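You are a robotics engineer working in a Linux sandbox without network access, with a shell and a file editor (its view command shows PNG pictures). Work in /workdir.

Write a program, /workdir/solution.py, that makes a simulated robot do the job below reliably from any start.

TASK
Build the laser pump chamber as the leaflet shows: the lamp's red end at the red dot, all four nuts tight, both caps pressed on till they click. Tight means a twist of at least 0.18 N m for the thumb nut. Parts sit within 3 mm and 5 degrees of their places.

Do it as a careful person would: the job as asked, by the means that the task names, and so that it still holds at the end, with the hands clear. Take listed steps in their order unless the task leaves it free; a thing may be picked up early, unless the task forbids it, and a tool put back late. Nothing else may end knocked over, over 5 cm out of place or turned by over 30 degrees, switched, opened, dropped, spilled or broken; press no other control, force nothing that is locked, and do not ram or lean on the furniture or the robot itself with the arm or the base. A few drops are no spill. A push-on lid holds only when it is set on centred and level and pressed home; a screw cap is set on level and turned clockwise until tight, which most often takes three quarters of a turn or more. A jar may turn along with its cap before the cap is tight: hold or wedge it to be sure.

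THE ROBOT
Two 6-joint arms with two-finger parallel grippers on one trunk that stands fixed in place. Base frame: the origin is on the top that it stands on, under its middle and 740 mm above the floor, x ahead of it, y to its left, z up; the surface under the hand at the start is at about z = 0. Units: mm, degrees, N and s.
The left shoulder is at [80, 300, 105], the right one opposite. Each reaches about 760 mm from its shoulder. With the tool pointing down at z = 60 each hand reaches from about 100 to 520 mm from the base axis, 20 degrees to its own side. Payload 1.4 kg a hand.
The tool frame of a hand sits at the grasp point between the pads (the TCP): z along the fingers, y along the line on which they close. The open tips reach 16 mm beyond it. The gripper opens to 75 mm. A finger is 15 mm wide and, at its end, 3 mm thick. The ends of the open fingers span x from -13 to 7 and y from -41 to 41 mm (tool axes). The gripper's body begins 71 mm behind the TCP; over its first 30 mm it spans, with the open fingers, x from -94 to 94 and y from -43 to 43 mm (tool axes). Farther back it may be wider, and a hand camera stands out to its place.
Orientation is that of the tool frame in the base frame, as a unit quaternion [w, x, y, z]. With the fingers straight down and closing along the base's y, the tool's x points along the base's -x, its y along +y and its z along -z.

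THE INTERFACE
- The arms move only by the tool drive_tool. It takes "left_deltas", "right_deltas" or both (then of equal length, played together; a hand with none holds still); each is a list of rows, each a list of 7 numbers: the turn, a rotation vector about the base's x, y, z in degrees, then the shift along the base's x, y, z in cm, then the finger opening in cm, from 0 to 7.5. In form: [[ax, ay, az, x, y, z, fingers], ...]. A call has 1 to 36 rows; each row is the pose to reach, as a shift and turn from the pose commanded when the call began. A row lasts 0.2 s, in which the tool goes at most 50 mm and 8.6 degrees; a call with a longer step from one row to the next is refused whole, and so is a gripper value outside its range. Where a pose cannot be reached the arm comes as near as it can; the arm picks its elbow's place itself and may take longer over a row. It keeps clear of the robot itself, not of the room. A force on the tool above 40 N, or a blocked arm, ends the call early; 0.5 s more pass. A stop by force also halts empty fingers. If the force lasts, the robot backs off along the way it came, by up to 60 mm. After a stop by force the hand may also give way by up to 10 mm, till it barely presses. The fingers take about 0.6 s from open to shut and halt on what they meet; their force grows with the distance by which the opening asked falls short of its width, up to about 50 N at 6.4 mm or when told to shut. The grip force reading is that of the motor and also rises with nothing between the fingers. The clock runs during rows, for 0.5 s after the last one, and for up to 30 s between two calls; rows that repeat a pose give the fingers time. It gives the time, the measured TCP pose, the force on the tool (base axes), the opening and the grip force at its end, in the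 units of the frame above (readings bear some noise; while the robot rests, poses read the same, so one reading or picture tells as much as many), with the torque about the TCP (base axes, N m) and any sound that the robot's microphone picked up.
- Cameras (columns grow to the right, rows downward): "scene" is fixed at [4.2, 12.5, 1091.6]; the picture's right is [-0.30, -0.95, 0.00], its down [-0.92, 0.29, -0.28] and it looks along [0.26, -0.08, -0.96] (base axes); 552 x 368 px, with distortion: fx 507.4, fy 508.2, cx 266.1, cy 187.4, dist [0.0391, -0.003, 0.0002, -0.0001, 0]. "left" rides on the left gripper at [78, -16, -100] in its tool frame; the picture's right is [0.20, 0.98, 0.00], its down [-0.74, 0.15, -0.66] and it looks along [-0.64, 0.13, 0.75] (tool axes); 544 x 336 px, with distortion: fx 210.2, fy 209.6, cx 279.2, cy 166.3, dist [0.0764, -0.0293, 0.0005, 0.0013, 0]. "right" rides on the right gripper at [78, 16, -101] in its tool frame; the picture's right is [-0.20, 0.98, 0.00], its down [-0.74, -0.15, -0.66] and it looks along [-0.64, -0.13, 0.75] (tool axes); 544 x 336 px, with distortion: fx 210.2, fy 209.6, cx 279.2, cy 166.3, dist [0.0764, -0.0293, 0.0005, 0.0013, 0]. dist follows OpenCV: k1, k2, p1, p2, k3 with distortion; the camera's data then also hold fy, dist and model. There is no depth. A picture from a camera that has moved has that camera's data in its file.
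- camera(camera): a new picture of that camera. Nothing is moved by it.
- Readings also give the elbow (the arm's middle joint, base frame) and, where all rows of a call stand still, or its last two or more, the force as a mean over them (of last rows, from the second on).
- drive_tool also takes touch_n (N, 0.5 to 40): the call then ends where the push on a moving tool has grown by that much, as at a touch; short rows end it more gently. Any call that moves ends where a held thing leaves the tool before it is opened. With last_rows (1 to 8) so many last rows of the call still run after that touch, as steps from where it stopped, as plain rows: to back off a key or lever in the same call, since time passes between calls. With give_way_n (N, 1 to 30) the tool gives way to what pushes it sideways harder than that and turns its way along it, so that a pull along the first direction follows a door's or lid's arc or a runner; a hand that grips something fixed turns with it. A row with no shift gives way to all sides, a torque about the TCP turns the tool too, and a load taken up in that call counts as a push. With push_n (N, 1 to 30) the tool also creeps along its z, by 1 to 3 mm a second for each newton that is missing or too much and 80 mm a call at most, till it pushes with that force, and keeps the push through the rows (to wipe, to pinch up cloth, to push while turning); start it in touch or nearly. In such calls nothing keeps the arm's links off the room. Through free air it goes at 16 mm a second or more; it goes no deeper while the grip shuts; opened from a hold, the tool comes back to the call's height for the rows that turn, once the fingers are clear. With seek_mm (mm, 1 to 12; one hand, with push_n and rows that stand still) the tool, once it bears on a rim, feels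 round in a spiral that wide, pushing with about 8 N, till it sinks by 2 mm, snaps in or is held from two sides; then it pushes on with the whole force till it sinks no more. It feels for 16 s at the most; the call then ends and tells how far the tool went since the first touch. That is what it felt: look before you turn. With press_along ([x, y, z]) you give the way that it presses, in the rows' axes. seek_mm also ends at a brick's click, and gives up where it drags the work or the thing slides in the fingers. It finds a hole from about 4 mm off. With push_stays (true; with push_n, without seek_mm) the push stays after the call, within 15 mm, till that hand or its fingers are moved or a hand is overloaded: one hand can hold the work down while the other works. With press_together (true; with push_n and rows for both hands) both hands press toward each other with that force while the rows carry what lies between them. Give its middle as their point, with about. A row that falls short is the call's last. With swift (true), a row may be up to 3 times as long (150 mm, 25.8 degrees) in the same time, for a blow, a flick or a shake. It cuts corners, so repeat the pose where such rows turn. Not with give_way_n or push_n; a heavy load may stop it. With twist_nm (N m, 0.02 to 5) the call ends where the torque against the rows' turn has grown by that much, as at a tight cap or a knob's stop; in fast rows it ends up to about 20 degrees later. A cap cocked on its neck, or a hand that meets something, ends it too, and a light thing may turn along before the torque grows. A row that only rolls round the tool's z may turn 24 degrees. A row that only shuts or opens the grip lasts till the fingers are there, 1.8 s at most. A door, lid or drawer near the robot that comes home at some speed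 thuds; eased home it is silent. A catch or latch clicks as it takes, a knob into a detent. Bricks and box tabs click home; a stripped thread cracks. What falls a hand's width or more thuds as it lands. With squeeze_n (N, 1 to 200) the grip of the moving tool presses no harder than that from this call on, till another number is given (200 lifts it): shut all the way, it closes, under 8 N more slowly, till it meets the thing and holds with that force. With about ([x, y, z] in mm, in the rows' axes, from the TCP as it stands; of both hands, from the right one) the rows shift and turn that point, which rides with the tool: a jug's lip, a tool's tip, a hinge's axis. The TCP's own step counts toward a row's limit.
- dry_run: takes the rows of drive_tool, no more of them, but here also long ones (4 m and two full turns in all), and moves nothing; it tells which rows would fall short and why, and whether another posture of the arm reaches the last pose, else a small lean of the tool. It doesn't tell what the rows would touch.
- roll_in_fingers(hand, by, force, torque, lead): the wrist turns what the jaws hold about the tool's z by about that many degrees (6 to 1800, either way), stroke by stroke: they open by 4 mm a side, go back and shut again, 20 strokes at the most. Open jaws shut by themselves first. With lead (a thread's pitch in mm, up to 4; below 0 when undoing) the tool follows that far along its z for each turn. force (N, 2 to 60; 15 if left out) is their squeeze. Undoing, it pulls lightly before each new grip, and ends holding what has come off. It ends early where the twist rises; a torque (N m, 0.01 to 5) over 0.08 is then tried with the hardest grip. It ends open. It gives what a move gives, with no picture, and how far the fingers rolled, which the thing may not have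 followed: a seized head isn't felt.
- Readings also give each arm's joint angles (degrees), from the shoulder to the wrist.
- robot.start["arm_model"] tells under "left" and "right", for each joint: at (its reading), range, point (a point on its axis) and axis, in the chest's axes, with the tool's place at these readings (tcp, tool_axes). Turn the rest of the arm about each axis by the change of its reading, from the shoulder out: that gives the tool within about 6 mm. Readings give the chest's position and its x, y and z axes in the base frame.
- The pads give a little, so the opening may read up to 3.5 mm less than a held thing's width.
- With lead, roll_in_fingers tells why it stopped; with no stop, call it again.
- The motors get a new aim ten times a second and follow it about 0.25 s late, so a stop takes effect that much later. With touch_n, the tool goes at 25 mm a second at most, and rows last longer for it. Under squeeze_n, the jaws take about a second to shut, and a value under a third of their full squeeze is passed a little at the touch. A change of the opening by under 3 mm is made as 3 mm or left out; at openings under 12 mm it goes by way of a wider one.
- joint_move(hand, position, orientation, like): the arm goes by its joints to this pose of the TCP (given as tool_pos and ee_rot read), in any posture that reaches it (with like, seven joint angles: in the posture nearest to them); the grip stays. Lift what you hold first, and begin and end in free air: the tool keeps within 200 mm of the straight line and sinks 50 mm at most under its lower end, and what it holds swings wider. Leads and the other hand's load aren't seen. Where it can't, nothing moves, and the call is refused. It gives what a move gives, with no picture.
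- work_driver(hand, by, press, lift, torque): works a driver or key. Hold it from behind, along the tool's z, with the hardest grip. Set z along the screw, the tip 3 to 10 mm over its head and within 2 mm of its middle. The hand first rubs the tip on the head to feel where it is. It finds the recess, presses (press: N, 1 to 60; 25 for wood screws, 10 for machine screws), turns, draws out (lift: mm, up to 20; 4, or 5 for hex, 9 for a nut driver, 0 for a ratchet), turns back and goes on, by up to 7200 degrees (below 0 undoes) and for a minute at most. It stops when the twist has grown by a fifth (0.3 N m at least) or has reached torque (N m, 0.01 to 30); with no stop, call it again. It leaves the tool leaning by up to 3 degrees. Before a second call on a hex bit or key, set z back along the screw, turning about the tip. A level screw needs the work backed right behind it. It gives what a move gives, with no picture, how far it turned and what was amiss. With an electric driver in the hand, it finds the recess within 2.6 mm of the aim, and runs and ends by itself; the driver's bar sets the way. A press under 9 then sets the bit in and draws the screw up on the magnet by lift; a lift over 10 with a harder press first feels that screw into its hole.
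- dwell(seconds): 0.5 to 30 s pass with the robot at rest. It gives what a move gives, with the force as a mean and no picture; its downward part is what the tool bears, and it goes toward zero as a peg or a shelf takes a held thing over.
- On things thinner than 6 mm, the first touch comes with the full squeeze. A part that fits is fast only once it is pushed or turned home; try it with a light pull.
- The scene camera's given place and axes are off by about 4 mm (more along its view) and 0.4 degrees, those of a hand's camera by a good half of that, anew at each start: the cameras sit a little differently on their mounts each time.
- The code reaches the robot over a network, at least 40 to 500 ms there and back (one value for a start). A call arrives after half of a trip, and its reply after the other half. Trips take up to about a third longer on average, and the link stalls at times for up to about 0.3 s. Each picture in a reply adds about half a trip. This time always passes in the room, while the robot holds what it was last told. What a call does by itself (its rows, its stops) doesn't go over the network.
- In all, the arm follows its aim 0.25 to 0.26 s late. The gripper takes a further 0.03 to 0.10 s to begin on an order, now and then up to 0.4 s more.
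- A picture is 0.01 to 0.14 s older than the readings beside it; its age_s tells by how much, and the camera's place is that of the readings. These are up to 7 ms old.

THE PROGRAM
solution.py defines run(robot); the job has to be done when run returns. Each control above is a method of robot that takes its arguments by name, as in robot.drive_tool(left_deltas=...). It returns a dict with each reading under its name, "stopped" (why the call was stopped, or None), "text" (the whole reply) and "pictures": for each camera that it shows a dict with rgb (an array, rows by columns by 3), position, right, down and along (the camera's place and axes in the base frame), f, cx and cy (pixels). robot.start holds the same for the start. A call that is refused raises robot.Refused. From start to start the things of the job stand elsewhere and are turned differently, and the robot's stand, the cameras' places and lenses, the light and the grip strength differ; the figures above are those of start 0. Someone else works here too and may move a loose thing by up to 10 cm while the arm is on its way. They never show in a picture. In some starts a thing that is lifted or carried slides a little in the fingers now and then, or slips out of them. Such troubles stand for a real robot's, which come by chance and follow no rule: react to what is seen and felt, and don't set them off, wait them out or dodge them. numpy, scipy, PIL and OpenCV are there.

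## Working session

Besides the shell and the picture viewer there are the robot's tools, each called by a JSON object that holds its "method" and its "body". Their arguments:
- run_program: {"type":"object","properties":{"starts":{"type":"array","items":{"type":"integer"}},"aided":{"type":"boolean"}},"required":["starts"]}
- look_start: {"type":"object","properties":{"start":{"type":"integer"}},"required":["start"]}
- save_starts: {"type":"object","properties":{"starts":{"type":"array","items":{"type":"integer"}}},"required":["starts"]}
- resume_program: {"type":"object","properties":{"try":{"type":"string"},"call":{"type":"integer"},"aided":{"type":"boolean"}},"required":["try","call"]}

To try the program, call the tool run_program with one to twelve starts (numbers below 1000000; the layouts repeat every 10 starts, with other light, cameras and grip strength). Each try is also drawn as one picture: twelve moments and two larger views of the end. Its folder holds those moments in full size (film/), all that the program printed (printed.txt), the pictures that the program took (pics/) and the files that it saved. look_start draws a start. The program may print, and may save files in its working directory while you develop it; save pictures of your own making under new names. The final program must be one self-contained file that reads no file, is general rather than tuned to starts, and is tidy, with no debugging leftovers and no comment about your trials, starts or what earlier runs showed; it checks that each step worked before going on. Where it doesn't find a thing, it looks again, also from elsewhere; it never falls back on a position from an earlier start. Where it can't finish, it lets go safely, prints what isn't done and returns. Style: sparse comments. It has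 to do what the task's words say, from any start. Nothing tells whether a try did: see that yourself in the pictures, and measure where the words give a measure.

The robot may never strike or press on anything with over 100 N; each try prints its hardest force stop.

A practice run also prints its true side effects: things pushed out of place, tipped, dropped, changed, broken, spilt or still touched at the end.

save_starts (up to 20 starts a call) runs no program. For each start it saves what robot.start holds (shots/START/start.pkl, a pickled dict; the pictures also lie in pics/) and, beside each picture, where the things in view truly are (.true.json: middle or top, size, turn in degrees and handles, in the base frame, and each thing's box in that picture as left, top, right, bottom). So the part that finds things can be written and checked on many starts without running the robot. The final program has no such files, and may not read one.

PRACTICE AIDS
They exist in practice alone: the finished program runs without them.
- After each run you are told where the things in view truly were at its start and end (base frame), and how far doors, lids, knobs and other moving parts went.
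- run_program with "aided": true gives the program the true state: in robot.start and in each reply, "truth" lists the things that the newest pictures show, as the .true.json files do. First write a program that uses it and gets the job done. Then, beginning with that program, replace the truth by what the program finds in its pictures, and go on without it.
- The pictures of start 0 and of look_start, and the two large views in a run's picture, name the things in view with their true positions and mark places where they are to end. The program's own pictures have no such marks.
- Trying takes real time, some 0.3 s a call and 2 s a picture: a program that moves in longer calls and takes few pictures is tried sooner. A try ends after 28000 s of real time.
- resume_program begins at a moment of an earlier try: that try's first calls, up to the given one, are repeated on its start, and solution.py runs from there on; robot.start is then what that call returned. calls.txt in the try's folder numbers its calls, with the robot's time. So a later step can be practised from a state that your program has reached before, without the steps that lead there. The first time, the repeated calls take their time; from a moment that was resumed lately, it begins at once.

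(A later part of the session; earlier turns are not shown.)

```bash
cd /workdir && sed -n 331,620p dev/p6_job.py; cat dev/devrun.py dev/x6.py
```

```text
        arm.line(raised(goal, arm.kind.entry + 4), 10)
        for level in arm.kind.catches:
            if height() > level - 2.5:
                arm.line(raised(goal, level - 5), 10, in_touch=True, touch_n=12)
                note('  down', level, offset(arm.pose, goal))
            for rubs in range(5):
                if height() < max(level - 3.5, depth + 2.2):
                    break
                if rubs == 4:
                    return False
                arm.rub(raised(goal, height()), (4 + rubs, 4 + rubs), (1.5, -3, -6), rubs)
                note('  rub', level, offset(arm.pose, goal))
        if height() > depth + 6:
            arm.line(raised(goal, depth + 2), 10, in_touch=True, touch_n=12)
        arm.rub(raised(goal, depth), (5, 2), (2, -2, -3.5))
        note('  home', offset(arm.pose, goal))
        return height() < depth + leeway + 0.8

    def is_seated(self, arm, seat, leeway):
        miss = offset(arm.pose @ inv(self.sight_seat(arm, seat.local, False)) @ self.table.base @ seat.local,
                      self.table.base @ seat.local)
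        note('  seated', miss)
        return max(norm(miss[:2]), norm(miss[3:])) < leeway + 0.8 and miss[2] > -leeway

    def press_on(self, arm, goal):
        """Presses on a cap with shut fingertips, ever harder, till it clicks."""
        pose, force = raised(goal, 19), 0
        arm.line(raised(pose, 9))
        arm.grip(0, 30)
        arm.centre(raised(pose, 9))
        arm.line(raised(pose, 1), 5)
        note('  on top', offset(arm.pose, pose))
        while not arm.clicked and force < 44 and not arm.stopped:
            arm.bear(pose, np.linspace(force, force + 6, 4))
            force += 6
            note('  press', force, offset(arm.pose, pose), arm.force)
        if not arm.stopped:
            arm.bear(pose, np.linspace(force, 0, 6))
        arm.line(raised(pose, 16))
        return arm.clicked

    def stroke(self, arm, nut):
        """Joint angles for the longest clockwise turn of the held nut."""
        tools = np.array([nut @ at(0, 0, 0, 7.5 * i) @ inv(arm.held) for i in range(24, -25, -1)])
        blocked = np.flatnonzero(np.isinf(self.costs(arm, tools, 3, 35, self.maps())))
        first, last = max(blocked[blocked < 24], default=-1) + 1, min(blocked[blocked > 24], default=49)
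        return arm.solve(tools[max(min(first, 24), min(last - 26, 24)):last][:35], firmness=2, margin=1.5)[0]

    def start_thread(self, arm, goal):
        """Turns a nut into its thread, and tries with a light pull whether it has taken."""
        path = self.stroke(arm, raised(goal @ arm.held, 3))
        note('  window', len(path), arm.place_on(path))
        arm.drive(path[arm.place_on(path):], in_touch=True)
        start = arm.pose
        arm.bear(start, (-3, -6, -9, -9))
        rise = arm.pose[2, 3] - start[2, 3]
        arm.bear(start, (-4, 0))
        note('  pulled', rise)
        return rise < 6

    def tighten(self, arm, goal):
        """Runs a nut down stroke by stroke till it is tight."""
        path = self.stroke(arm, raised(goal @ arm.held, 2.5))
        turned, drags, snug = 0, [], False
        while turned < 9 * 360:
            arm.grip(35)
            arm.drive(path[arm.place_on(path)::-1])
            arm.settle(arm.actual(path[:1])[0][0], 1.5)
            if (snug or turned > 5.7 * 360) and self.torque_up(arm, path, np.median([0.04] + drags[:6])) > 0.26:
                return True
            arm.grip(0, 28)
            if arm.gap < 20:
                break
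            arm.drive(path[arm.place_on(path):], in_touch=True, twist_nm=0.15)
            snug = bool(arm.stopped) or arm.torque > 0.2
            drags += [] if snug else [arm.torque]
            turned += 7.5 * arm.place_on(path) + 5
            note('  stroke', turned, arm.torque, arm.gap, offset(arm.pose, arm.actual(path[-1:])[0][0]))
        return False

    def torque_up(self, arm, path, drag):
        """Twists on slowly with the hardest grip. Returns the torque reached beyond the wrist's own drag."""
        arm.grip(0)
        readings = [0]
        for t in np.arange(0.4, min(4.1, len(path) - 1), 0.4):
            arm.drive(np.array([[np.interp(t, range(len(path)), joint) for joint in path.T]]), in_touch=True)
            readings.append(arm.torque - drag)
            if min(readings[-2:]) > 0.31:
                break
        note('  torque', drag, np.array(readings) * 10)
        arm.relax()
        return np.mean(readings[-2:])

    def let_go(self, arm, rise):
        arm.kind = None
        arm.relax()
        arm.grip(arm.gap + 9)
        arm.line(raised(arm.pose, rise))

    def place(self, arm, seat, tool):
        table, kind = self.table, seat.kind
        goal = table.base @ kind.align(seat.local, inv(table.base) @ tool @ arm.held) @ inv(arm.held)
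        hover = raised(goal, kind.entry + 12)
        self.travel(arm, hover)
        arm.clicked = False
        for aside, leeway in ((0, 2.2), (0, 3.3), (1.3, 3.6), (1.3, 3.6)):
            arm.centre(hover)
            goal = at(*aside * unit(RANDOM.normal(size=2))) @ self.sight_seat(arm, seat.local)
            if self.lower(arm, goal, leeway) and (self.start_thread(arm, goal) if kind is NUT else
                                                  kind.axis == 2 or self.is_seated(arm, seat, leeway)):
                break
            note('  AGAIN', truth(arm.look(), kind, arm.pose @ arm.held))
            arm.line(raised(arm.pose, hover[2, 3] - arm.pose[2, 3]), 10, in_touch=True)
            arm.line(hover)
        else:
            raise Retry(f'the {kind.name} does not go into its seat')
        seat.found = kind.align(seat.local, inv(table.base) @ arm.pose @ arm.held)
        arm.kind = None
        self.fasten(arm, seat, goal)

    def fasten(self, arm, seat, goal):
        """Finishes a part that the hand has brought to its seat, and leaves it."""
        kind = seat.kind
        fast = kind is not NUT or self.tighten(arm, goal)
        self.let_go(arm, kind.entry + 16)
        if kind in CAPS.values():
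            fast = self.press_on(arm, goal)
        if self.inspect(arm, seat):
            fast = fast and seat.holds(seat.found, roughly=kind.axis == 2)
        elif not fast:
            seat.found = None
            raise Retry(f'the {kind.name} has left its seat', self.table.base @ seat.local, fell=True)
        seat.fast = fast
        if not fast:
            raise Retry(f'the {kind.name} is not home yet')

    def inspect(self, arm, seat):
        """Notes where a part that is built in lies. Returns whether it was seen."""
        table, kind, local = self.table, seat.kind, seat.found
        view = arm.look()
        seat.found = None
        base = table.sight_base(arm, view, extra=[(kind.shape, table.base @ local)])
        base = table.base if base is None else base
        pose, share = self.refit(view, kind, base @ local, [1.5, 1.5, 2, 1, 1, 1], base)
        seat.found = kind.align(inv(base) @ pose, local) if share > 0.4 else local
        note('PLACED', seat.name, share, offset(kind.align(seat.local, seat.found), seat.found), truth(view, kind, None))
        return share > 0.4

    def revisit(self, seat, whim):
        """Brings an open hand over a part that is built in. Returns the arm and its pose for the grip."""
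        pose = self.table.base @ seat.found
        plan = self.choose(self.plans(seat.kind, pose, pose), whim)
        if plan is None:
            raise Retry(f'the {seat.name} is out of reach')
        arm, over = plan.arm, raised(plan.put, seat.kind.entry + 16)
        self.travel(arm, over, plan.width + 12)
        arm.centre(over)
        self.inspect(arm, seat)
        arm.held = inv(plan.put) @ pose
        return arm, self.table.base @ seat.found @ inv(arm.held)

    def make_room(self, seat, whim):
        """Slides the arched reflector away from a clamp's seat, which its end may overhang."""
        arch, side = next(s for s in self.table.seats if s.kind is ARCH), np.sign(seat.local[1, 3])
        if side * arch.found[1, 3] > (-0.5 if whim else 0.8):
            arm, tool = self.revisit(arch, whim)
            arm.line(raised(tool, 1), touch_n=12)
            arm.grip(0, 20)
            arm.line(at(0, -10 * side) @ tool, 4, in_touch=True)
            self.let_go(arm, 32)
            self.inspect(arm, arch)

    def roll_over(self, plan):
        """Sets the held part down on its edge and draws the fingers out from under it."""
        arm = plan.arm
        self.travel(arm, raised(plan.put, 30))
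        arm.line(raised(plan.put, 8))
        arm.line(raised(plan.put, -7), 4, touch_n=10)
        note('  set down', offset(arm.pose, plan.put), arm.force)
        where, arm.kind = arm.pose @ arm.held, None
        arm.relax()
        arm.opening = arm.gap + 10
        arm.line(raised(arm.pose, 4 * abs(arm.pose[2, 1])), 2)
        arm.line(arm.pose @ at(0, 0, -35), 8)
        self.examine(plan.kind, where)

    def put_back(self, arm):
        """Sets the held part down where it came from."""
        goal = self.origin @ inv(arm.held)
        self.travel(arm, raised(goal, 25))
        arm.line(raised(goal, -3), touch_n=8)
        self.table.sightings.append((0.3, arm.kind, self.origin))
        self.let_go(arm, 30)

    def free_hands(self):
        for arm in self.arms:
            if arm.kind:
                self.put_back(arm)
            elif arm.touching or arm.gap < 60 and arm.pose[2, 3] < 110:
                self.let_go(arm, 10)

    def fetch(self, seat, near, whim):
        """Picks up a part for the seat, after standing it up again if it has toppled."""
        table, kind = self.table, seat.kind
        for _ in range(6):
            self.search(kind, near)
            poses = table.poses(kind)
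            if not poses:
                raise Retry(f'the {kind.name} is nowhere to be seen')
            plan = self.choose([plan for pose in poses if not kind.is_toppled(pose)
                                for plan in self.plans(kind, pose, table.base @ seat.local)], whim)
            if plan:
                self.pick(plan)
                return plan
            plan = self.choose([plan for pose in poses if kind.is_toppled(pose) for plan in self.rolls(kind, pose)], whim)
            if not plan:
                raise Retry(f'the {kind.name} cannot be gripped where it seems to lie', poses[0], fell=True)
            self.pick(plan)
            self.roll_over(plan)
            near = plan.put
        raise Retry(f'the {kind.name} does not stand up')

    def mend(self, seat, whim):
        """Finishes a part that lies at its seat, or else counts it among the loose ones again."""
        table, kind = self.table, seat.kind
        arm, tool = self.revisit(seat, whim)
        if kind.axis == 2 and seat.holds(seat.found, roughly=True):
            arm.line(raised(tool, 2), touch_n=12)
            self.fasten(arm, seat, table.base @ kind.align(seat.local, seat.found) @ inv(arm.held))
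        elif seat.holds(seat.found):
            seat.fast = True
        else:
            table.sightings.append((1, kind, table.base @ seat.found))
            seat.found = None

    def install(self, seat):
        table, kind, lost, fell = self.table, seat.kind, None, False
        for attempt in range(9):
            try:
                if attempt:
                    self.free_hands()
                if fell and seat.found is None:
                    self.examine(kind, lost)
                    table.claim(seat)
                if seat.found is not None:
                    self.mend(seat, 2 * attempt)
                if not seat.fast:
                    if kind is CLAMP:
                        self.make_room(seat, 2 * attempt)
                    plan = self.fetch(seat, lost, 2 * attempt)
                    self.place(plan.arm, seat, plan.put)
                return True
            except Retry as trouble:
                print(f'Trouble with the {seat.name}: {trouble}.')
                lost, fell = lost if trouble.lost is None else trouble.lost, trouble.fell
        return False

    def build(self):
        if self.table.base is None:
            self.survey()
        for seat in self.table.seats:
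            if not seat.fast:
                checkpoint(self)
                if not self.install(seat):
                    return

    def work(self):
        steps = [self.build, self.free_hands]
        for step in steps + [functools.partial(self.park, arm) for arm in self.arms]:
            try:
                step()
            except (Retry, self.robot.Refused, ArithmeticError, ValueError, LookupError, cv2.error) as trouble:
                note(__import__('traceback').format_exc())
                print(f'Gave up: {trouble}.')
            if self.table.leaflet is None:
                break
        left = [seat.name for seat in self.table.seats if not seat.fast]
        print('Not done: ' + ', '.join(left) + '.' if left else 'The pump chamber is built.')


def run(robot):
    Job(robot).work()
"""dev wrapper: loads the pieces, logs every call for offline replay"""
import sys,glob,pickle,time,os,traceback,numpy as np,cv2
sys.path.insert(0,'/workdir/dev');sys.path.insert(0,'/workdir')
import types
MOD=sys.modules['job']=types.ModuleType('job');G=MOD.__dict__;N=[0];N0=[0];SAVE=[None]
np.set_printoptions(suppress=True,linewidth=220,precision=2)
def fmt(a):
    if isinstance(a,(float,np.floating)):return f'{a:.2f}'
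    if isinstance(a,np.ndarray):return '['+' '.join(f'{x:.1f}' for x in a.ravel())+']'
    if isinstance(a,tuple):return '('+' '.join(fmt(x) for x in a)+')'
    return str(a)
LOG=[]
def note(*a):LOG.append(f'#{N[0]} '+' '.join(fmt(x) for x in a))
def draw(v,items,sc=2):
    im=cv2.resize(v.image.clip(0,255).astype(np.uint8),None,fx=sc,fy=sc,interpolation=cv2.INTER_CUBIC)
    for i,p,px,n in v.outlines(items):
        if 1:
            e,w=v.snap(px,n,2)
            for a,ee,ww in zip(px,e,w):
                c=(0,255,0) if ww>.4 and abs(ee)<.6 else (255,0,0) if ww>.4 else (0,120,255)
                cv2.circle(im,tuple(int(t) for t in ((a+.5)*sc-.5).round()),1,c,-1)
    return im[::-1,::-1,::-1]
SHOT=[None]
def shot(v,items):
    if SHOT[0]:cv2.imwrite(f'{SHOT[0]}/{N[0]:04d}_{len(os.listdir(SHOT[0]))}.jpg',draw(v,items))
class P(pickle.Pickler):
    def persistent_id(s,o):
        if isinstance(o,G['Kind']):return o.name
        if isinstance(o,(Rec,Replay)):return 'robot'
def checkpoint(job):
    note('CHECKPOINT')
    if SAVE[0]:P(open(f'{SAVE[0]}/state_{N[0]}.pkl','wb')).dump(job)
def restore(path,robot):
    kinds={k.name:k for k in list(G.values())+list(G['CAPS'].values()) if isinstance(k,G['Kind'])};kinds['robot']=robot
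    u=type('U',(pickle.Unpickler,),{'persistent_load':lambda s,n:kinds[n]})(open(path,'rb'))
    N[0]=N0[0]=int(path.split('_')[-1][:-4]);job=u.load()
    if 'patch' in G:G['patch'](job)
    return job
def go(robot,state):
    if state:restore(state,robot).work()
    else:G['run'](robot)
LAST=[None]
NAMES={'saddle':'saddle','clamp':'clamp','flat reflector':'flat','arched reflector':'arched','laser rod':'laser rod','lamp':'lamp','cover':'cover','thumb nut':'thumb nut','blue cap':'blue port','orange cap':'orange port'}
def truth(view,kind,pose):
    T=[t for t in (LAST[0] or []) if NAMES[kind.name] in t['name']]
    if not T:return ''
    p=(view.pose@[0,0,110,1])[:3] if pose is None else (pose@np.r_[(kind.points.min(0)+kind.points.max(0))/2,1])[:3]
    t=min(T,key=lambda t:np.linalg.norm(t['centre']-p))
    return 'T'+(fmt(np.array(t['centre'])) if pose is None else 'err'+fmt(p-t['centre']))+f"y{t['yaw']:.0f}t{t['tilt']}"
G.update(fmt=fmt,truth=truth,checkpoint=checkpoint,note=note,shot=shot,print=lambda *a:(note('PRINT',*a),print(*a)))
def load(extra=None):
    for f in sorted(glob.glob('/workdir/dev/p[0-9]_*.py'))+([extra] if extra else []):exec(compile(open(f).read(),f,'exec'),G)
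class Rec:
    def __init__(s,r):
        s.r=r;s.start=r.start;s.Refused=r.Refused;s.f=open('log.pkl','wb');pickle.dump(dict(r.start),s.f)
    def __getattr__(s,name):
        def call(**k):
            N[0]+=1
            try:o=getattr(s.r,name)(**k)
            except s.Refused as e:pickle.dump((name,k,str(e)),s.f);note('REFUSED',e);raise
            pickle.dump((name,k,dict(o)),s.f);s.f.flush();LAST[0]=o.get('truth');open('notes.txt','w').write('\n'.join(LOG)+'\n');return o
        return call
def read(d):
    f=open(d+'/log.pkl','rb');st=pickle.load(f);L=[]
    try:
        while 1:L.append(pickle.load(f))
    except EOFError:pass
    return st,L
class End(BaseException):pass
class Replay:
    class Refused(Exception):pass
    def __init__(s,d,upto=1e9):s.start,s.L=read(d);s.upto=upto
    def __getattr__(s,name):
        def call(**k):
            i=N[0]-N0[0]
            if i>=len(s.L) or N[0]>=s.upto or s.L[i][0]!=name:raise End()
            o=s.L[i][2];N[0]+=1
            if isinstance(o,str):raise s.Refused(o)
            LAST[0]=o.get('truth')
            return o
        return call
def main(robot,extra=None,state=None):
    if extra:open('extra.py','w').write(open(extra).read())
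    load(extra);t=time.process_time();SAVE[0]='.'
    if state:state=glob.glob('/workdir/runs/%s*/state_%d.pkl'%state)[0];open('from.txt','w').write(state)
    try:go(Rec(robot),state)
    except Exception:note(traceback.format_exc());print(traceback.format_exc()[-600:])
    finally:note('cpu',time.process_time()-t);open('notes.txt','w').write('\n'.join(LOG)+'\n')
if __name__=='__main__':
    load(sys.argv[1]+'/extra.py' if os.path.exists(sys.argv[1]+'/extra.py') else None);os.system('rm -rf /tmp/shots;mkdir -p /tmp/shots');SHOT[0]='/tmp/shots'
    d=sys.argv[1];state=open(d+'/from.txt').read() if os.path.exists(d+'/from.txt') else None
    R=Replay(d,int(sys.argv[2]) if len(sys.argv)>2 else 1e9)
    if len(sys.argv)>3:
        n0=int(state.split('_')[-1][:-4]) if state else 0
        c=[n for n in sorted(int(f.split('_')[-1][:-4]) for f in glob.glob(d+'/state_*.pkl')) if n<int(sys.argv[3])]
        if c:state=f'{d}/state_{c[-1]}.pkl';R.L=R.L[c[-1]-n0:]
    try:go(R,state)
    except End:pass
    finally:open('/tmp/notes.txt','w').write('\n'.join(LOG)+'\n')
# recovery test: let go of some parts on their way
DROPPED=set();RNG=[None]
_place,_play=Job.place,Arm.play
def place(self,arm,seat,tool):
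    if RNG[0] is None:RNG[0]=np.random.default_rng(int(abs(self.robot.start['left_tool_pos'][0])*1000+abs(self.robot.start['right_tool_pos'][2])*10))
    if seat.name not in DROPPED:
        DROPPED.add(seat.name)
        if RNG[0].random()<0.3:arm.cut=RNG[0].random()**1.5
    _place(self,arm,seat,tool)
def play(self,path,*a,**k):
    f=getattr(self,'cut',None)
    if f is None or len(path)<6:return _play(self,path,*a,**k)
    self.cut=None;_play(self,path[:2+int(f*(len(path)-2))],*a,**k)
    kind,self.kind=self.kind,None;where=self.pose@self.held
    note('DROP',kind.name,f,where[:3,3]);self.grip(self.gap+4)
    raise Retry(f'test drop',where,fell=True)
Job.place,Arm.play=place,play
```

{"method": "run_program", "body": {"starts": [70,71,72,73,74,75,76,77,78,79]}}

```text
start 70: the program ran to its end; ended at 1763 s after 725 calls; force stops 0; side effects: none; picture: runs/028_start70/film.png
truly, at the start (base frame, mm): tube saddle middle [202.0, -166.0, 12.0], turned -84.0 degrees; tube clamp middle [298.0, -282.0, 9.0], turned -78.0 degrees; tube saddle middle [279.0, -215.0, 12.0], turned -84.0 degrees; tube clamp middle [265.0, -351.0, 9.0], turned -87.0 degrees; flat reflector middle [442.0, 209.0, 7.0], turned -14.0 degrees; arched reflector middle [441.0, 345.0, 15.0], turned -6.0 degrees; laser rod middle [331.0, 272.0, 20.0], turned -111.0 degrees; arc lamp middle [286.0, 289.0, 20.0], turned -111.0 degrees; chamber cover middle [449.0, -284.0, 13.0], turned -91.0 degrees; thumb nut middle [451.0, 44.0, 8.0], turned -65.0 degrees; thumb nut middle [485.0, -23.0, 8.0], turned -90.0 degrees; thumb nut middle [365.0, -160.0, 8.0], turned -78.0 degrees; thumb nut middle [422.0, -155.0, 8.0], turned -119.0 degrees; blue port cap middle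 [448.0, 90.0, 11.0], turned -98.0 degrees; orange port cap middle [443.0, 134.0, 11.0], turned -112.0 degrees; tube rest middle [309.0, 281.0, 10.0], turned -111.0 degrees
truly, at the end (base frame, mm): tube saddle middle [333.0, 55.0, 32.0], turned -90.0 degrees; tube clamp middle [333.0, -54.0, 53.0], turned -90.0 degrees; tube saddle middle [332.0, -54.0, 32.0], turned -90.0 degrees; tube clamp middle [333.0, 54.0, 53.0], turned -90.0 degrees; flat reflector middle [333.0, 1.0, 27.0], turned -90.0 degrees; arched reflector middle [332.0, -1.0, 46.0], turned -90.0 degrees; laser rod middle [346.0, 0.0, 44.0], turned 90.0 degrees; arc lamp middle [320.0, 0.0, 44.0], turned -90.0 degrees; chamber cover middle [333.0, -1.0, 75.0], turned -90.0 degrees; thumb nut middle [297.0, 54.0, 77.0], turned -56.0 degrees; thumb nut middle [297.0, -54.0, 77.0], turned -68.0 degrees; thumb nut middle [369.0, 54.0, 77.0], turned -40.0 degrees; thumb nut middle [369.0, -54.0, 77.0], turned -80.0 degrees; blue port cap middle [363.0, 107.0, 32.0], turned -39.0 degrees; orange port cap middle [363.0, -107.0, 32.0], turned -90.0 degrees; tube rest middle [309.0, 281.0, 10.0], turned -112.0 degrees
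The pump chamber is built.

start 71: the program ran to its end; ended at 1775 s after 734 calls; force stops 0; side effects: none; picture: runs/028_start71/film.png
truly, at the start (base frame, mm): tube saddle middle [288.0, -216.0, 12.0], turned -84.0 degrees; tube clamp middle [289.0, -325.0, 9.0], turned -94.0 degrees; tube saddle middle [254.0, -273.0, 12.0], turned -111.0 degrees; tube clamp middle [258.0, -400.0, 9.0], turned -68.0 degrees; flat reflector middle [437.0, 137.0, 7.0], turned 3.0 degrees; arched reflector middle [530.0, 231.0, 15.0], turned -9.0 degrees; laser rod middle [304.0, 209.0, 20.0], turned -108.0 degrees; arc lamp middle [259.0, 224.0, 20.0], turned -108.0 degrees; chamber cover middle [449.0, -347.0, 13.0], turned -106.0 degrees; thumb nut middle [460.0, -18.0, 8.0], turned -95.0 degrees; thumb nut middle [440.0, -71.0, 8.0], turned -102.0 degrees; thumb nut middle [478.0, -129.0, 8.0], turned -79.0 degrees; thumb nut middle [437.0, -205.0, 8.0], turned -104.0 degrees; blue port cap middle [456.0, 51.0, 11.0], turned -84.0 degrees; orange port cap middle [492.0, 27.0, 11.0], turned -101.0 degrees; tube rest middle [282.0, 216.0, 10.0], turned -108.0 degrees
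truly, at the end (base frame, mm): tube saddle middle [334.0, 5.0, 32.0], turned -90.0 degrees; tube clamp middle [333.0, -105.0, 53.0], turned -90.0 degrees; tube saddle middle [333.0, -104.0, 32.0], turned -90.0 degrees; tube clamp middle [334.0, 4.0, 53.0], turned -90.0 degrees; flat reflector middle [333.0, -50.0, 27.0], turned -90.0 degrees; laser rod middle [346.0, -50.0, 44.0], turned -90.0 degrees; arc lamp middle [320.0, -51.0, 44.0], turned -90.0 degrees; chamber cover middle [333.0, -51.0, 75.0], turned -90.0 degrees; thumb nut middle [369.0, 4.0, 77.0], turned -90.0 degrees; thumb nut middle [297.0, -104.0, 77.0], turned 7.0 degrees; thumb nut middle [297.0, 4.0, 77.0], turned -25.0 degrees; thumb nut middle [369.0, -104.0, 77.0], turned -5.0 degrees; blue port cap middle [363.0, 57.0, 32.0], turned -145.0 degrees; orange port cap middle [363.0, -157.0, 32.0], turned -145.0 degrees; tube rest middle [282.0, 216.0, 10.0], turned -108.0 degrees; pump chamber leaflet middle [632.0, -44.0, 133.0], turned -93.0 degrees
The pump chamber is built.

start 72: the program ran to its end; ended at 1554 s after 678 calls; force stops 0; side effects: none; picture: runs/028_start72/film.png
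truly, at the start (base frame, mm): tube saddle middle [297.0, -221.0, 12.0], turned -92.0 degrees; tube clamp middle [425.0, -228.0, 9.0], turned -107.0 degrees; tube saddle middle [264.0, -285.0, 12.0], turned -90.0 degrees; tube clamp middle [344.0, -345.0, 9.0], turned -82.0 degrees; flat reflector middle [454.0, 124.0, 7.0], turned -1.0 degrees; arched reflector middle [348.0, 282.0, 15.0], turned 7.0 degrees; laser rod middle [227.0, 99.0, 20.0], turned -97.0 degrees; arc lamp middle [179.0, 105.0, 20.0], turned -97.0 degrees; chamber cover middle [464.0, -337.0, 13.0], turned -87.0 degrees; thumb nut middle [452.0, 15.0, 8.0], turned -70.0 degrees; thumb nut middle [462.0, -47.0, 8.0], turned -96.0 degrees; thumb nut middle [452.0, -108.0, 8.0], turned -124.0 degrees; thumb nut middle [495.0, -159.0, 8.0], turned -70.0 degrees; blue port cap middle [351.0, 141.0, 11.0], turned -69.0 degrees; orange port cap middle [499.0, 59.0, 11.0], turned -110.0 degrees; push knob middle [383.0, 500.0, 9.0], turned -90.0 degrees
truly, at the end (base frame, mm): tube saddle middle [333.0, 5.0, 32.0], turned -90.0 degrees; tube clamp middle [333.0, 4.0, 53.0], turned -90.0 degrees; tube saddle middle [333.0, -103.0, 32.0], turned -90.0 degrees; tube clamp middle [332.0, -105.0, 53.0], turned -90.0 degrees; laser rod middle [346.0, -49.0, 44.0], turned -90.0 degrees; arc lamp middle [320.0, -50.0, 44.0], turned -90.0 degrees; chamber cover middle [332.0, -50.0, 75.0], turned -90.0 degrees; thumb nut middle [369.0, 4.0, 77.0], turned -61.0 degrees; thumb nut middle [297.0, 4.0, 77.0], turned -87.0 degrees; thumb nut middle [369.0, -104.0, 77.0], turned -83.0 degrees; thumb nut middle [297.0, -104.0, 77.0], turned -16.0 degrees; blue port cap middle [363.0, 57.0, 32.0], turned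 -39.0 degrees; orange port cap middle [363.0, -157.0, 32.0], turned -153.0 degrees; relay middle [493.0, 500.0, 16.0], turned -90.0 degrees; tube rest middle [203.0, 102.0, 10.0], turned -97.0 degrees; pump chamber leaflet middle [639.0, -49.0, 133.0], turned -89.0 degrees
Trouble with the near left thumb nut: the thumb nut did not come between the fingers.
The pump chamber is built.

start 73: the program ran to its end; ended at 1846 s after 761 calls; force stops 0; side effects: none; picture: runs/028_start73/film.png
truly, at the start (base frame, mm): tube saddle middle [203.0, -182.0, 12.0], turned -92.0 degrees; tube clamp middle [254.0, -247.0, 9.0], turned -91.0 degrees; tube saddle middle [335.0, -167.0, 12.0], turned -99.0 degrees; tube clamp middle [260.0, -315.0, 9.0], turned -84.0 degrees; flat reflector middle [440.0, 180.0, 7.0], turned 0.0 degrees; arched reflector middle [467.0, 283.0, 15.0], turned 29.0 degrees; laser rod middle [329.0, 296.0, 20.0], turned -74.0 degrees; arc lamp middle [283.0, 283.0, 20.0], turned -74.0 degrees; chamber cover middle [444.0, -307.0, 13.0], turned -104.0 degrees; thumb nut middle [452.0, 48.0, 8.0], turned -88.0 degrees; thumb nut middle [492.0, 3.0, 8.0], turned -103.0 degrees; thumb nut middle [428.0, -85.0, 8.0], turned -79.0 degrees; thumb nut middle [441.0, -150.0, 8.0], turned -81.0 degrees; blue port cap middle [421.0, 112.0, 11.0], turned -103.0 degrees; orange port cap middle [484.0, 122.0, 11.0], turned -94.0 degrees; tube rest middle [307.0, 290.0, 10.0], turned -74.0 degrees
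truly, at the end (base frame, mm): tube saddle middle [333.0, -54.0, 32.0], turned -90.0 degrees; tube saddle middle [333.0, 55.0, 32.0], turned -90.0 degrees; tube clamp middle [333.0, -54.0, 53.0], turned -90.0 degrees; laser rod middle [346.0, -1.0, 44.0], turned -90.0 degrees; arc lamp middle [320.0, 1.0, 44.0], turned -90.0 degrees; chamber cover middle [332.0, -1.0, 75.0], turned -90.0 degrees; thumb nut middle [297.0, 54.0, 77.0], turned -78.0 degrees; thumb nut middle [369.0, 54.0, 77.0], turned -40.0 degrees; thumb nut middle [297.0, -54.0, 77.0], turned -43.0 degrees; thumb nut middle [369.0, -54.0, 77.0], turned -29.0 degrees; blue port cap middle [363.0, 107.0, 32.0], turned -74.0 degrees; orange port cap middle [363.0, -107.0, 32.0], turned -63.0 degrees; tube rest middle [307.0, 290.0, 10.0], turned -74.0 degrees; push knob middle [333.0, 550.0, 9.0], turned -90.0 degrees; push knob middle [283.0, 550.0, 9.0], turned -90.0 degrees; push knob middle [383.0, 550.0, 9.0], turned -90.0 degrees
Trouble with the near left thumb nut: the thumb nut slipped out of the fingers.
The pump chamber is built.

start 74: the program ran to its end; ended at 1763 s after 746 calls; force stops 0; side effects: none; picture: runs/028_start74/film.png
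truly, at the start (base frame, mm): tube saddle middle [351.0, -218.0, 12.0], turned -78.0 degrees; tube clamp middle [353.0, -285.0, 9.0], turned -119.0 degrees; tube saddle middle [221.0, -204.0, 12.0], turned -102.0 degrees; tube clamp middle [339.0, -387.0, 9.0], turned -125.0 degrees; flat reflector middle [450.0, 139.0, 7.0], turned 15.0 degrees; arched reflector middle [450.0, 241.0, 15.0], turned 1.0 degrees; laser rod middle [315.0, 233.0, 20.0], turned -115.0 degrees; arc lamp middle [272.0, 253.0, 20.0], turned -115.0 degrees; chamber cover middle [463.0, -335.0, 13.0], turned -90.0 degrees; thumb nut middle [447.0, 7.0, 8.0], turned -75.0 degrees; thumb nut middle [490.0, -48.0, 8.0], turned -117.0 degrees; thumb nut middle [493.0, -95.0, 8.0], turned -80.0 degrees; thumb nut middle [465.0, -206.0, 8.0], turned -115.0 degrees; blue port cap middle [490.0, 15.0, 11.0], turned -76.0 degrees; orange port cap middle [436.0, 65.0, 11.0], turned -104.0 degrees; tube rest middle [294.0, 242.0, 10.0], turned -115.0 degrees
truly, at the end (base frame, mm): tube saddle middle [333.0, -105.0, 32.0], turned -90.0 degrees; tube clamp middle [333.0, -104.0, 53.0], turned -90.0 degrees; tube saddle middle [333.0, 5.0, 32.0], turned -90.0 degrees; tube clamp middle [333.0, 4.0, 53.0], turned -90.0 degrees; laser rod middle [346.0, -49.0, 44.0], turned 90.0 degrees; arc lamp middle [320.0, -50.0, 44.0], turned -90.0 degrees; chamber cover middle [333.0, -51.0, 75.0], turned -90.0 degrees; thumb nut middle [369.0, 4.0, 77.0], turned -10.0 degrees; thumb nut middle [297.0, -104.0, 77.0], turned -99.0 degrees; thumb nut middle [297.0, 4.0, 77.0], turned -37.0 degrees; thumb nut middle [369.0, -104.0, 77.0], turned -61.0 degrees; blue port cap middle [363.0, 57.0, 32.0], turned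 -136.0 degrees; orange port cap middle [363.0, -157.0, 32.0], turned -178.0 degrees; tube rest middle [293.0, 243.0, 10.0], turned -115.0 degrees; push knob middle [433.0, 500.0, 9.0], turned -90.0 degrees; relay middle [493.0, 500.0, 16.0], turned -90.0 degrees
Trouble with the cover: the cover slipped out of the fingers.
The pump chamber is built.

start 75: the program ran to its end; ended at 1747 s after 791 calls; force stops 0; side effects: none; picture: runs/028_start75/film.png
truly, at the start (base frame, mm): tube saddle middle [187.0, -206.0, 12.0], turned -98.0 degrees; tube clamp middle [242.0, -333.0, 9.0], turned -83.0 degrees; tube saddle middle [314.0, -238.0, 12.0], turned -65.0 degrees; tube clamp middle [318.0, -404.0, 9.0], turned -88.0 degrees; flat reflector middle [436.0, 147.0, 7.0], turned 0.0 degrees; arched reflector middle [517.0, 225.0, 15.0], turned -10.0 degrees; laser rod middle [313.0, 214.0, 20.0], turned -117.0 degrees; arc lamp middle [270.0, 235.0, 20.0], turned -117.0 degrees; chamber cover middle [451.0, -302.0, 13.0], turned -93.0 degrees; thumb nut middle [491.0, -91.0, 8.0], turned -106.0 degrees; thumb nut middle [462.0, -17.0, 8.0], turned -118.0 degrees; thumb nut middle [432.0, -95.0, 8.0], turned -75.0 degrees; thumb nut middle [440.0, -201.0, 8.0], turned -117.0 degrees; blue port cap middle [454.0, 69.0, 11.0], turned -120.0 degrees; orange port cap middle [503.0, 57.0, 11.0], turned -94.0 degrees; tube rest middle [292.0, 224.0, 10.0], turned -117.0 degrees
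truly, at the end (base frame, mm): tube saddle middle [333.0, 5.0, 32.0], turned -90.0 degrees; tube clamp middle [333.0, -104.0, 53.0], turned -90.0 degrees; tube saddle middle [333.0, -104.0, 32.0], turned -90.0 degrees; tube clamp middle [333.0, 4.0, 53.0], turned -90.0 degrees; laser rod middle [346.0, -50.0, 44.0], turned 90.0 degrees; arc lamp middle [320.0, -49.0, 44.0], turned -90.0 degrees; chamber cover middle [332.0, -51.0, 75.0], turned -90.0 degrees; thumb nut middle [369.0, 4.0, 77.0], turned -70.0 degrees; thumb nut middle [297.0, -104.0, 77.0], turned 21.0 degrees; thumb nut middle [297.0, 4.0, 77.0], turned 38.0 degrees; thumb nut middle [369.0, -104.0, 77.0], turned -75.0 degrees; blue port cap middle [363.0, 57.0, 32.0], turned -164.0 degrees; orange port cap middle [363.0, -157.0, 32.0], turned -123.0 degrees; tube rest middle [291.0, 225.0, 10.0], turned -117.0 degrees; pump chamber leaflet middle [629.0, -40.0, 133.0], turned -91.0 degrees
The pump chamber is built.

start 76: the program ran to its end; ended at 1895 s after 678 calls; force stops 0; side effects: none; picture: runs/028_start76/film.png
truly, at the start (base frame, mm): tube saddle middle [320.0, -170.0, 12.0], turned -93.0 degrees; tube clamp middle [295.0, -278.0, 9.0], turned -85.0 degrees; tube saddle middle [210.0, -212.0, 12.0], turned -124.0 degrees; tube clamp middle [367.0, -342.0, 9.0], turned -71.0 degrees; flat reflector middle [446.0, 197.0, 7.0], turned -6.0 degrees; arched reflector middle [473.0, 306.0, 15.0], turned 25.0 degrees; laser rod middle [349.0, 215.0, 20.0], turned -93.0 degrees; arc lamp middle [301.0, 217.0, 20.0], turned -93.0 degrees; chamber cover middle [437.0, -233.0, 13.0], turned -89.0 degrees; thumb nut middle [450.0, 51.0, 8.0], turned -85.0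 degrees; thumb nut middle [467.0, -2.0, 8.0], turned -56.0 degrees; thumb nut middle [477.0, -83.0, 8.0], turned -68.0 degrees; thumb nut middle [434.0, -134.0, 8.0], turned -99.0 degrees; blue port cap middle [449.0, 110.0, 11.0], turned -83.0 degrees; orange port cap middle [491.0, 75.0, 11.0], turned -79.0 degrees; tube rest middle [325.0, 216.0, 10.0], turned -93.0 degrees
truly, at the end (base frame, mm): tube saddle middle [333.0, -54.0, 32.0], turned -90.0 degrees; tube clamp middle [333.0, -54.0, 53.0], turned -90.0 degrees; laser rod middle [346.0, 0.0, 44.0], turned -90.0 degrees; arc lamp middle [320.0, 1.0, 44.0], turned -90.0 degrees; chamber cover middle [332.0, -1.0, 75.0], turned -90.0 degrees; thumb nut middle [297.0, 54.0, 77.0], turned -73.0 degrees; thumb nut middle [369.0, 54.0, 77.0], turned 26.0 degrees; thumb nut middle [297.0, -54.0, 77.0], turned 56.0 degrees; thumb nut middle [369.0, -54.0, 77.0], turned -44.0 degrees; blue port cap middle [363.0, 107.0, 32.0], turned -54.0 degrees; orange port cap middle [363.0, -107.0, 32.0], turned -61.0 degrees; tube rest middle [325.0, 216.0, 10.0], turned -93.0 degrees; push knob middle [333.0, 550.0, 9.0], turned -90.0 degrees; push knob middle [283.0, 550.0, 9.0], turned -90.0 degrees; push knob middle [383.0, 550.0, 9.0], turned -90.0 degrees; push knob middle [433.0, 550.0, 9.0], turned -90.0 degrees
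The pump chamber is built.

start 77: the program ran to its end; ended at 671 s after 405 calls; force stops 0; side effects: none; picture: runs/028_start77/film.png
truly, at the start (base frame, mm): tube saddle middle [312.0, -180.0, 12.0], turned -81.0 degrees; tube clamp middle [291.0, -273.0, 9.0], turned -88.0 degrees; tube saddle middle [268.0, -238.0, 12.0], turned -90.0 degrees; tube clamp middle [385.0, -353.0, 9.0], turned -110.0 degrees; flat reflector middle [420.0, 181.0, 7.0], turned -24.0 degrees; arched reflector middle [447.0, 324.0, 15.0], turned 13.0 degrees; laser rod middle [326.0, 286.0, 20.0], turned -90.0 degrees; arc lamp middle [278.0, 286.0, 20.0], turned -90.0 degrees; chamber cover middle [449.0, -236.0, 13.0], turned -88.0 degrees; thumb nut middle [484.0, 56.0, 8.0], turned -69.0 degrees; thumb nut middle [423.0, 6.0, 8.0], turned -92.0 degrees; thumb nut middle [471.0, -9.0, 8.0], turned -124.0 degrees; thumb nut middle [469.0, -77.0, 8.0], turned -97.0 degrees; blue port cap middle [421.0, 71.0, 11.0], turned -97.0 degrees; orange port cap middle [486.0, 103.0, 11.0], turned -81.0 degrees; tube rest middle [303.0, 286.0, 10.0], turned -90.0 degrees
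truly, at the end (base frame, mm): tube saddle middle [333.0, -55.0, 32.0], turned -90.0 degrees; tube clamp middle [203.0, -306.0, 9.0], turned -87.0 degrees; tube saddle middle [333.0, 55.0, 32.0], turned -90.0 degrees; tube clamp middle [333.0, -55.0, 53.0], turned -90.0 degrees; flat reflector middle [333.0, 0.0, 27.0], turned -90.0 degrees; arched reflector middle [333.0, -2.0, 46.0], turned -90.0 degrees; laser rod middle [346.0, 0.0, 44.0], turned -90.0 degrees; arc lamp middle [320.0, -1.0, 44.0], turned -90.0 degrees; chamber cover middle [449.0, -236.0, 13.0], turned -88.0 degrees; thumb nut middle [484.0, 56.0, 8.0], turned -69.0 degrees; thumb nut middle [423.0, 6.0, 8.0], turned -92.0 degrees; thumb nut middle [471.0, -9.0, 8.0], turned -124.0 degrees; thumb nut middle [469.0, -77.0, 8.0], turned -97.0 degrees; blue port cap middle [421.0, 71.0, 11.0], turned -97.0 degrees; orange port cap middle [486.0, 103.0, 11.0], turned -81.0 degrees; tube rest middle [301.0, 286.0, 10.0], turned -91.0 degrees
Trouble with the laser rod: the laser rod slipped out of the fingers.
Trouble with the right clamp: the clamp is not where it was.
Trouble with the left clamp: the clamp cannot be gripped where it seems to lie.
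Trouble with the left clamp: the clamp cannot be gripped where it seems to lie.
Trouble with the left clamp: the clamp cannot be gripped where it seems to lie.
Trouble with the left clamp: the clamp cannot be gripped where it seems to lie.
Trouble with the left clamp: the clamp cannot be gripped where it seems to lie.
Trouble with the left clamp: the clamp cannot be gripped where it seems to lie.
Trouble with the left clamp: the clamp cannot be gripped where it seems to lie.
Trouble with the left clamp: the clamp cannot be gripped where it seems to lie.
Trouble with the left clamp: the clamp cannot be gripped where it seems to lie.
Not done: left clamp, cover, far right thumb nut, near left thumb nut, far left thumb nut, near right thumb nut, blue cap, orange cap.

start 78: the program ran to its end; ended at 428 s after 193 calls; force stops 0; side effects: none; picture: runs/028_start78/film.png
truly, at the start (base frame, mm): tube saddle middle [206.0, -105.0, 12.0], turned -109.0 degrees; tube clamp middle [349.0, -267.0, 9.0], turned -113.0 degrees; tube saddle middle [235.0, -182.0, 12.0], turned -101.0 degrees; tube clamp middle [335.0, -345.0, 9.0], turned -122.0 degrees; flat reflector middle [449.0, 198.0, 7.0], turned 28.0 degrees; arched reflector middle [461.0, 327.0, 15.0], turned 5.0 degrees; laser rod middle [339.0, 270.0, 20.0], turned -104.0 degrees; arc lamp middle [292.0, 281.0, 20.0], turned -104.0 degrees; chamber cover middle [471.0, -267.0, 13.0], turned -90.0 degrees; thumb nut middle [496.0, 6.0, 8.0], turned -105.0 degrees; thumb nut middle [437.0, -11.0, 8.0], turned -92.0 degrees; thumb nut middle [468.0, -58.0, 8.0], turned -82.0 degrees; thumb nut middle [353.0, -170.0, 8.0], turned -58.0 degrees; blue port cap middle [434.0, 41.0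, 11.0], turned -105.0 degrees; orange port cap middle [442.0, 112.0, 11.0], turned -99.0 degrees; tube rest middle [316.0, 275.0, 10.0], turned -104.0 degrees
truly, at the end (base frame, mm): tube saddle middle [332.0, 55.0, 32.0], turned -90.0 degrees; tube clamp middle [349.0, -267.0, 9.0], turned -113.0 degrees; tube saddle middle [333.0, -54.0, 32.0], turned -90.0 degrees; tube clamp middle [335.0, -345.0, 9.0], turned -122.0 degrees; flat reflector middle [333.0, 1.0, 27.0], turned -90.0 degrees; arched reflector middle [461.0, 327.0, 15.0], turned 5.0 degrees; laser rod middle [360.0, 138.0, 9.0], turned 170.0 degrees; arc lamp middle [292.0, 281.0, 20.0], turned -103.0 degrees; chamber cover middle [471.0, -267.0, 13.0], turned -90.0 degrees; thumb nut middle [496.0, 6.0, 8.0], turned -105.0 degrees; thumb nut middle [437.0, -11.0, 8.0], turned -92.0 degrees; thumb nut middle [468.0, -58.0, 8.0], turned -82.0 degrees; thumb nut middle [353.0, -170.0, 8.0], turned -58.0 degrees; blue port cap middle [434.0, 41.0, 11.0], turned -105.0 degrees; orange port cap middle [442.0, 112.0, 11.0], turned -99.0 degrees; tube rest middle [316.0, 275.0, 10.0], turned -103.0 degrees
Trouble with the laser rod: the laser rod slipped out of the fingers.
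Trouble with the laser rod: the laser rod cannot be gripped where it seems to lie.
Trouble with the laser rod: the laser rod cannot be gripped where it seems to lie.
Trouble with the laser rod: the laser rod cannot be gripped where it seems to lie.
Trouble with the laser rod: the laser rod cannot be gripped where it seems to lie.
Trouble with the laser rod: the laser rod cannot be gripped where it seems to lie.
Trouble with the laser rod: the laser rod cannot be gripped where it seems to lie.
Trouble with the laser rod: the laser rod cannot be gripped where it seems to lie.
Trouble with the laser rod: the laser rod cannot be gripped where it seems to lie.
Not done: laser rod, lamp, arched reflector, right clamp, left clamp, cover, far right thumb nut, near left thumb nut, far left thumb nut, near right thumb nut, blue cap, orange cap.

start 79: the program ran to its end; ended at 1837 s after 737 calls; force stops 0; side effects: none; picture: runs/028_start79/film.png
truly, at the start (base frame, mm): tube saddle middle [357.0, -171.0, 12.0], turned -89.0 degrees; tube clamp middle [229.0, -139.0, 9.0], turned -101.0 degrees; tube saddle middle [215.0, -216.0, 12.0], turned -102.0 degrees; tube clamp middle [281.0, -339.0, 9.0], turned -97.0 degrees; flat reflector middle [459.0, 193.0, 7.0], turned -31.0 degrees; arched reflector middle [468.0, 321.0, 15.0], turned -38.0 degrees; laser rod middle [347.0, 280.0, 20.0], turned -86.0 degrees; arc lamp middle [299.0, 277.0, 20.0], turned -86.0 degrees; chamber cover middle [455.0, -291.0, 13.0], turned -85.0 degrees; thumb nut middle [493.0, -30.0, 8.0], turned -87.0 degrees; thumb nut middle [449.0, 48.0, 8.0], turned -121.0 degrees; thumb nut middle [486.0, -76.0, 8.0], turned -105.0 degrees; thumb nut middle [434.0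, -87.0, 8.0], turned -70.0 degrees; blue port cap middle [353.0, 164.0, 11.0], turned -92.0 degrees; orange port cap middle [496.0, 120.0, 11.0], turned -96.0 degrees; tube rest middle [324.0, 279.0, 10.0], turned -86.0 degrees
truly, at the end (base frame, mm): tube saddle middle [333.0, 55.0, 32.0], turned -90.0 degrees; tube clamp middle [333.0, -54.0, 53.0], turned 90.0 degrees; tube saddle middle [333.0, -54.0, 32.0], turned -90.0 degrees; flat reflector middle [333.0, 0.0, 27.0], turned -90.0 degrees; laser rod middle [346.0, -1.0, 44.0], turned -90.0 degrees; arc lamp middle [320.0, 1.0, 44.0], turned -90.0 degrees; chamber cover middle [333.0, -1.0, 75.0], turned -90.0 degrees; thumb nut middle [297.0, -54.0, 77.0], turned -51.0 degrees; thumb nut middle [297.0, 54.0, 77.0], turned 149.0 degrees; thumb nut middle [369.0, 54.0, 77.0], turned -70.0 degrees; thumb nut middle [369.0, -54.0, 77.0], turned -28.0 degrees; blue port cap middle [363.0, 107.0, 32.0], turned -61.0 degrees; orange port cap middle [363.0, -107.0, 32.0], turned -68.0 degrees; tube rest middle [324.0, 279.0, 10.0], turned -86.0 degrees; push knob middle [333.0, 550.0, 9.0], turned -90.0 degrees; push knob middle [283.0, 550.0, 9.0], turned -90.0 degrees
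Trouble with the right clamp: the clamp is not where it was.
The pump chamber is built.
```

```bash
cd /workdir && cp solution.py fallback_028.py && ls runs | tail -12 && ls runs/028_start77 && ls runs/028_start77/pics | tail -5
```

```text
027_start68
027_start69
028_start70
028_start71
028_start72
028_start73
028_start74
028_start75
028_start76
028_start77
028_start78
028_start79
calls.txt
film
film.png
pics
printed.txt
solution.py
426_right.png
435_right.json
435_right.png
439_right.json
439_right.png
```

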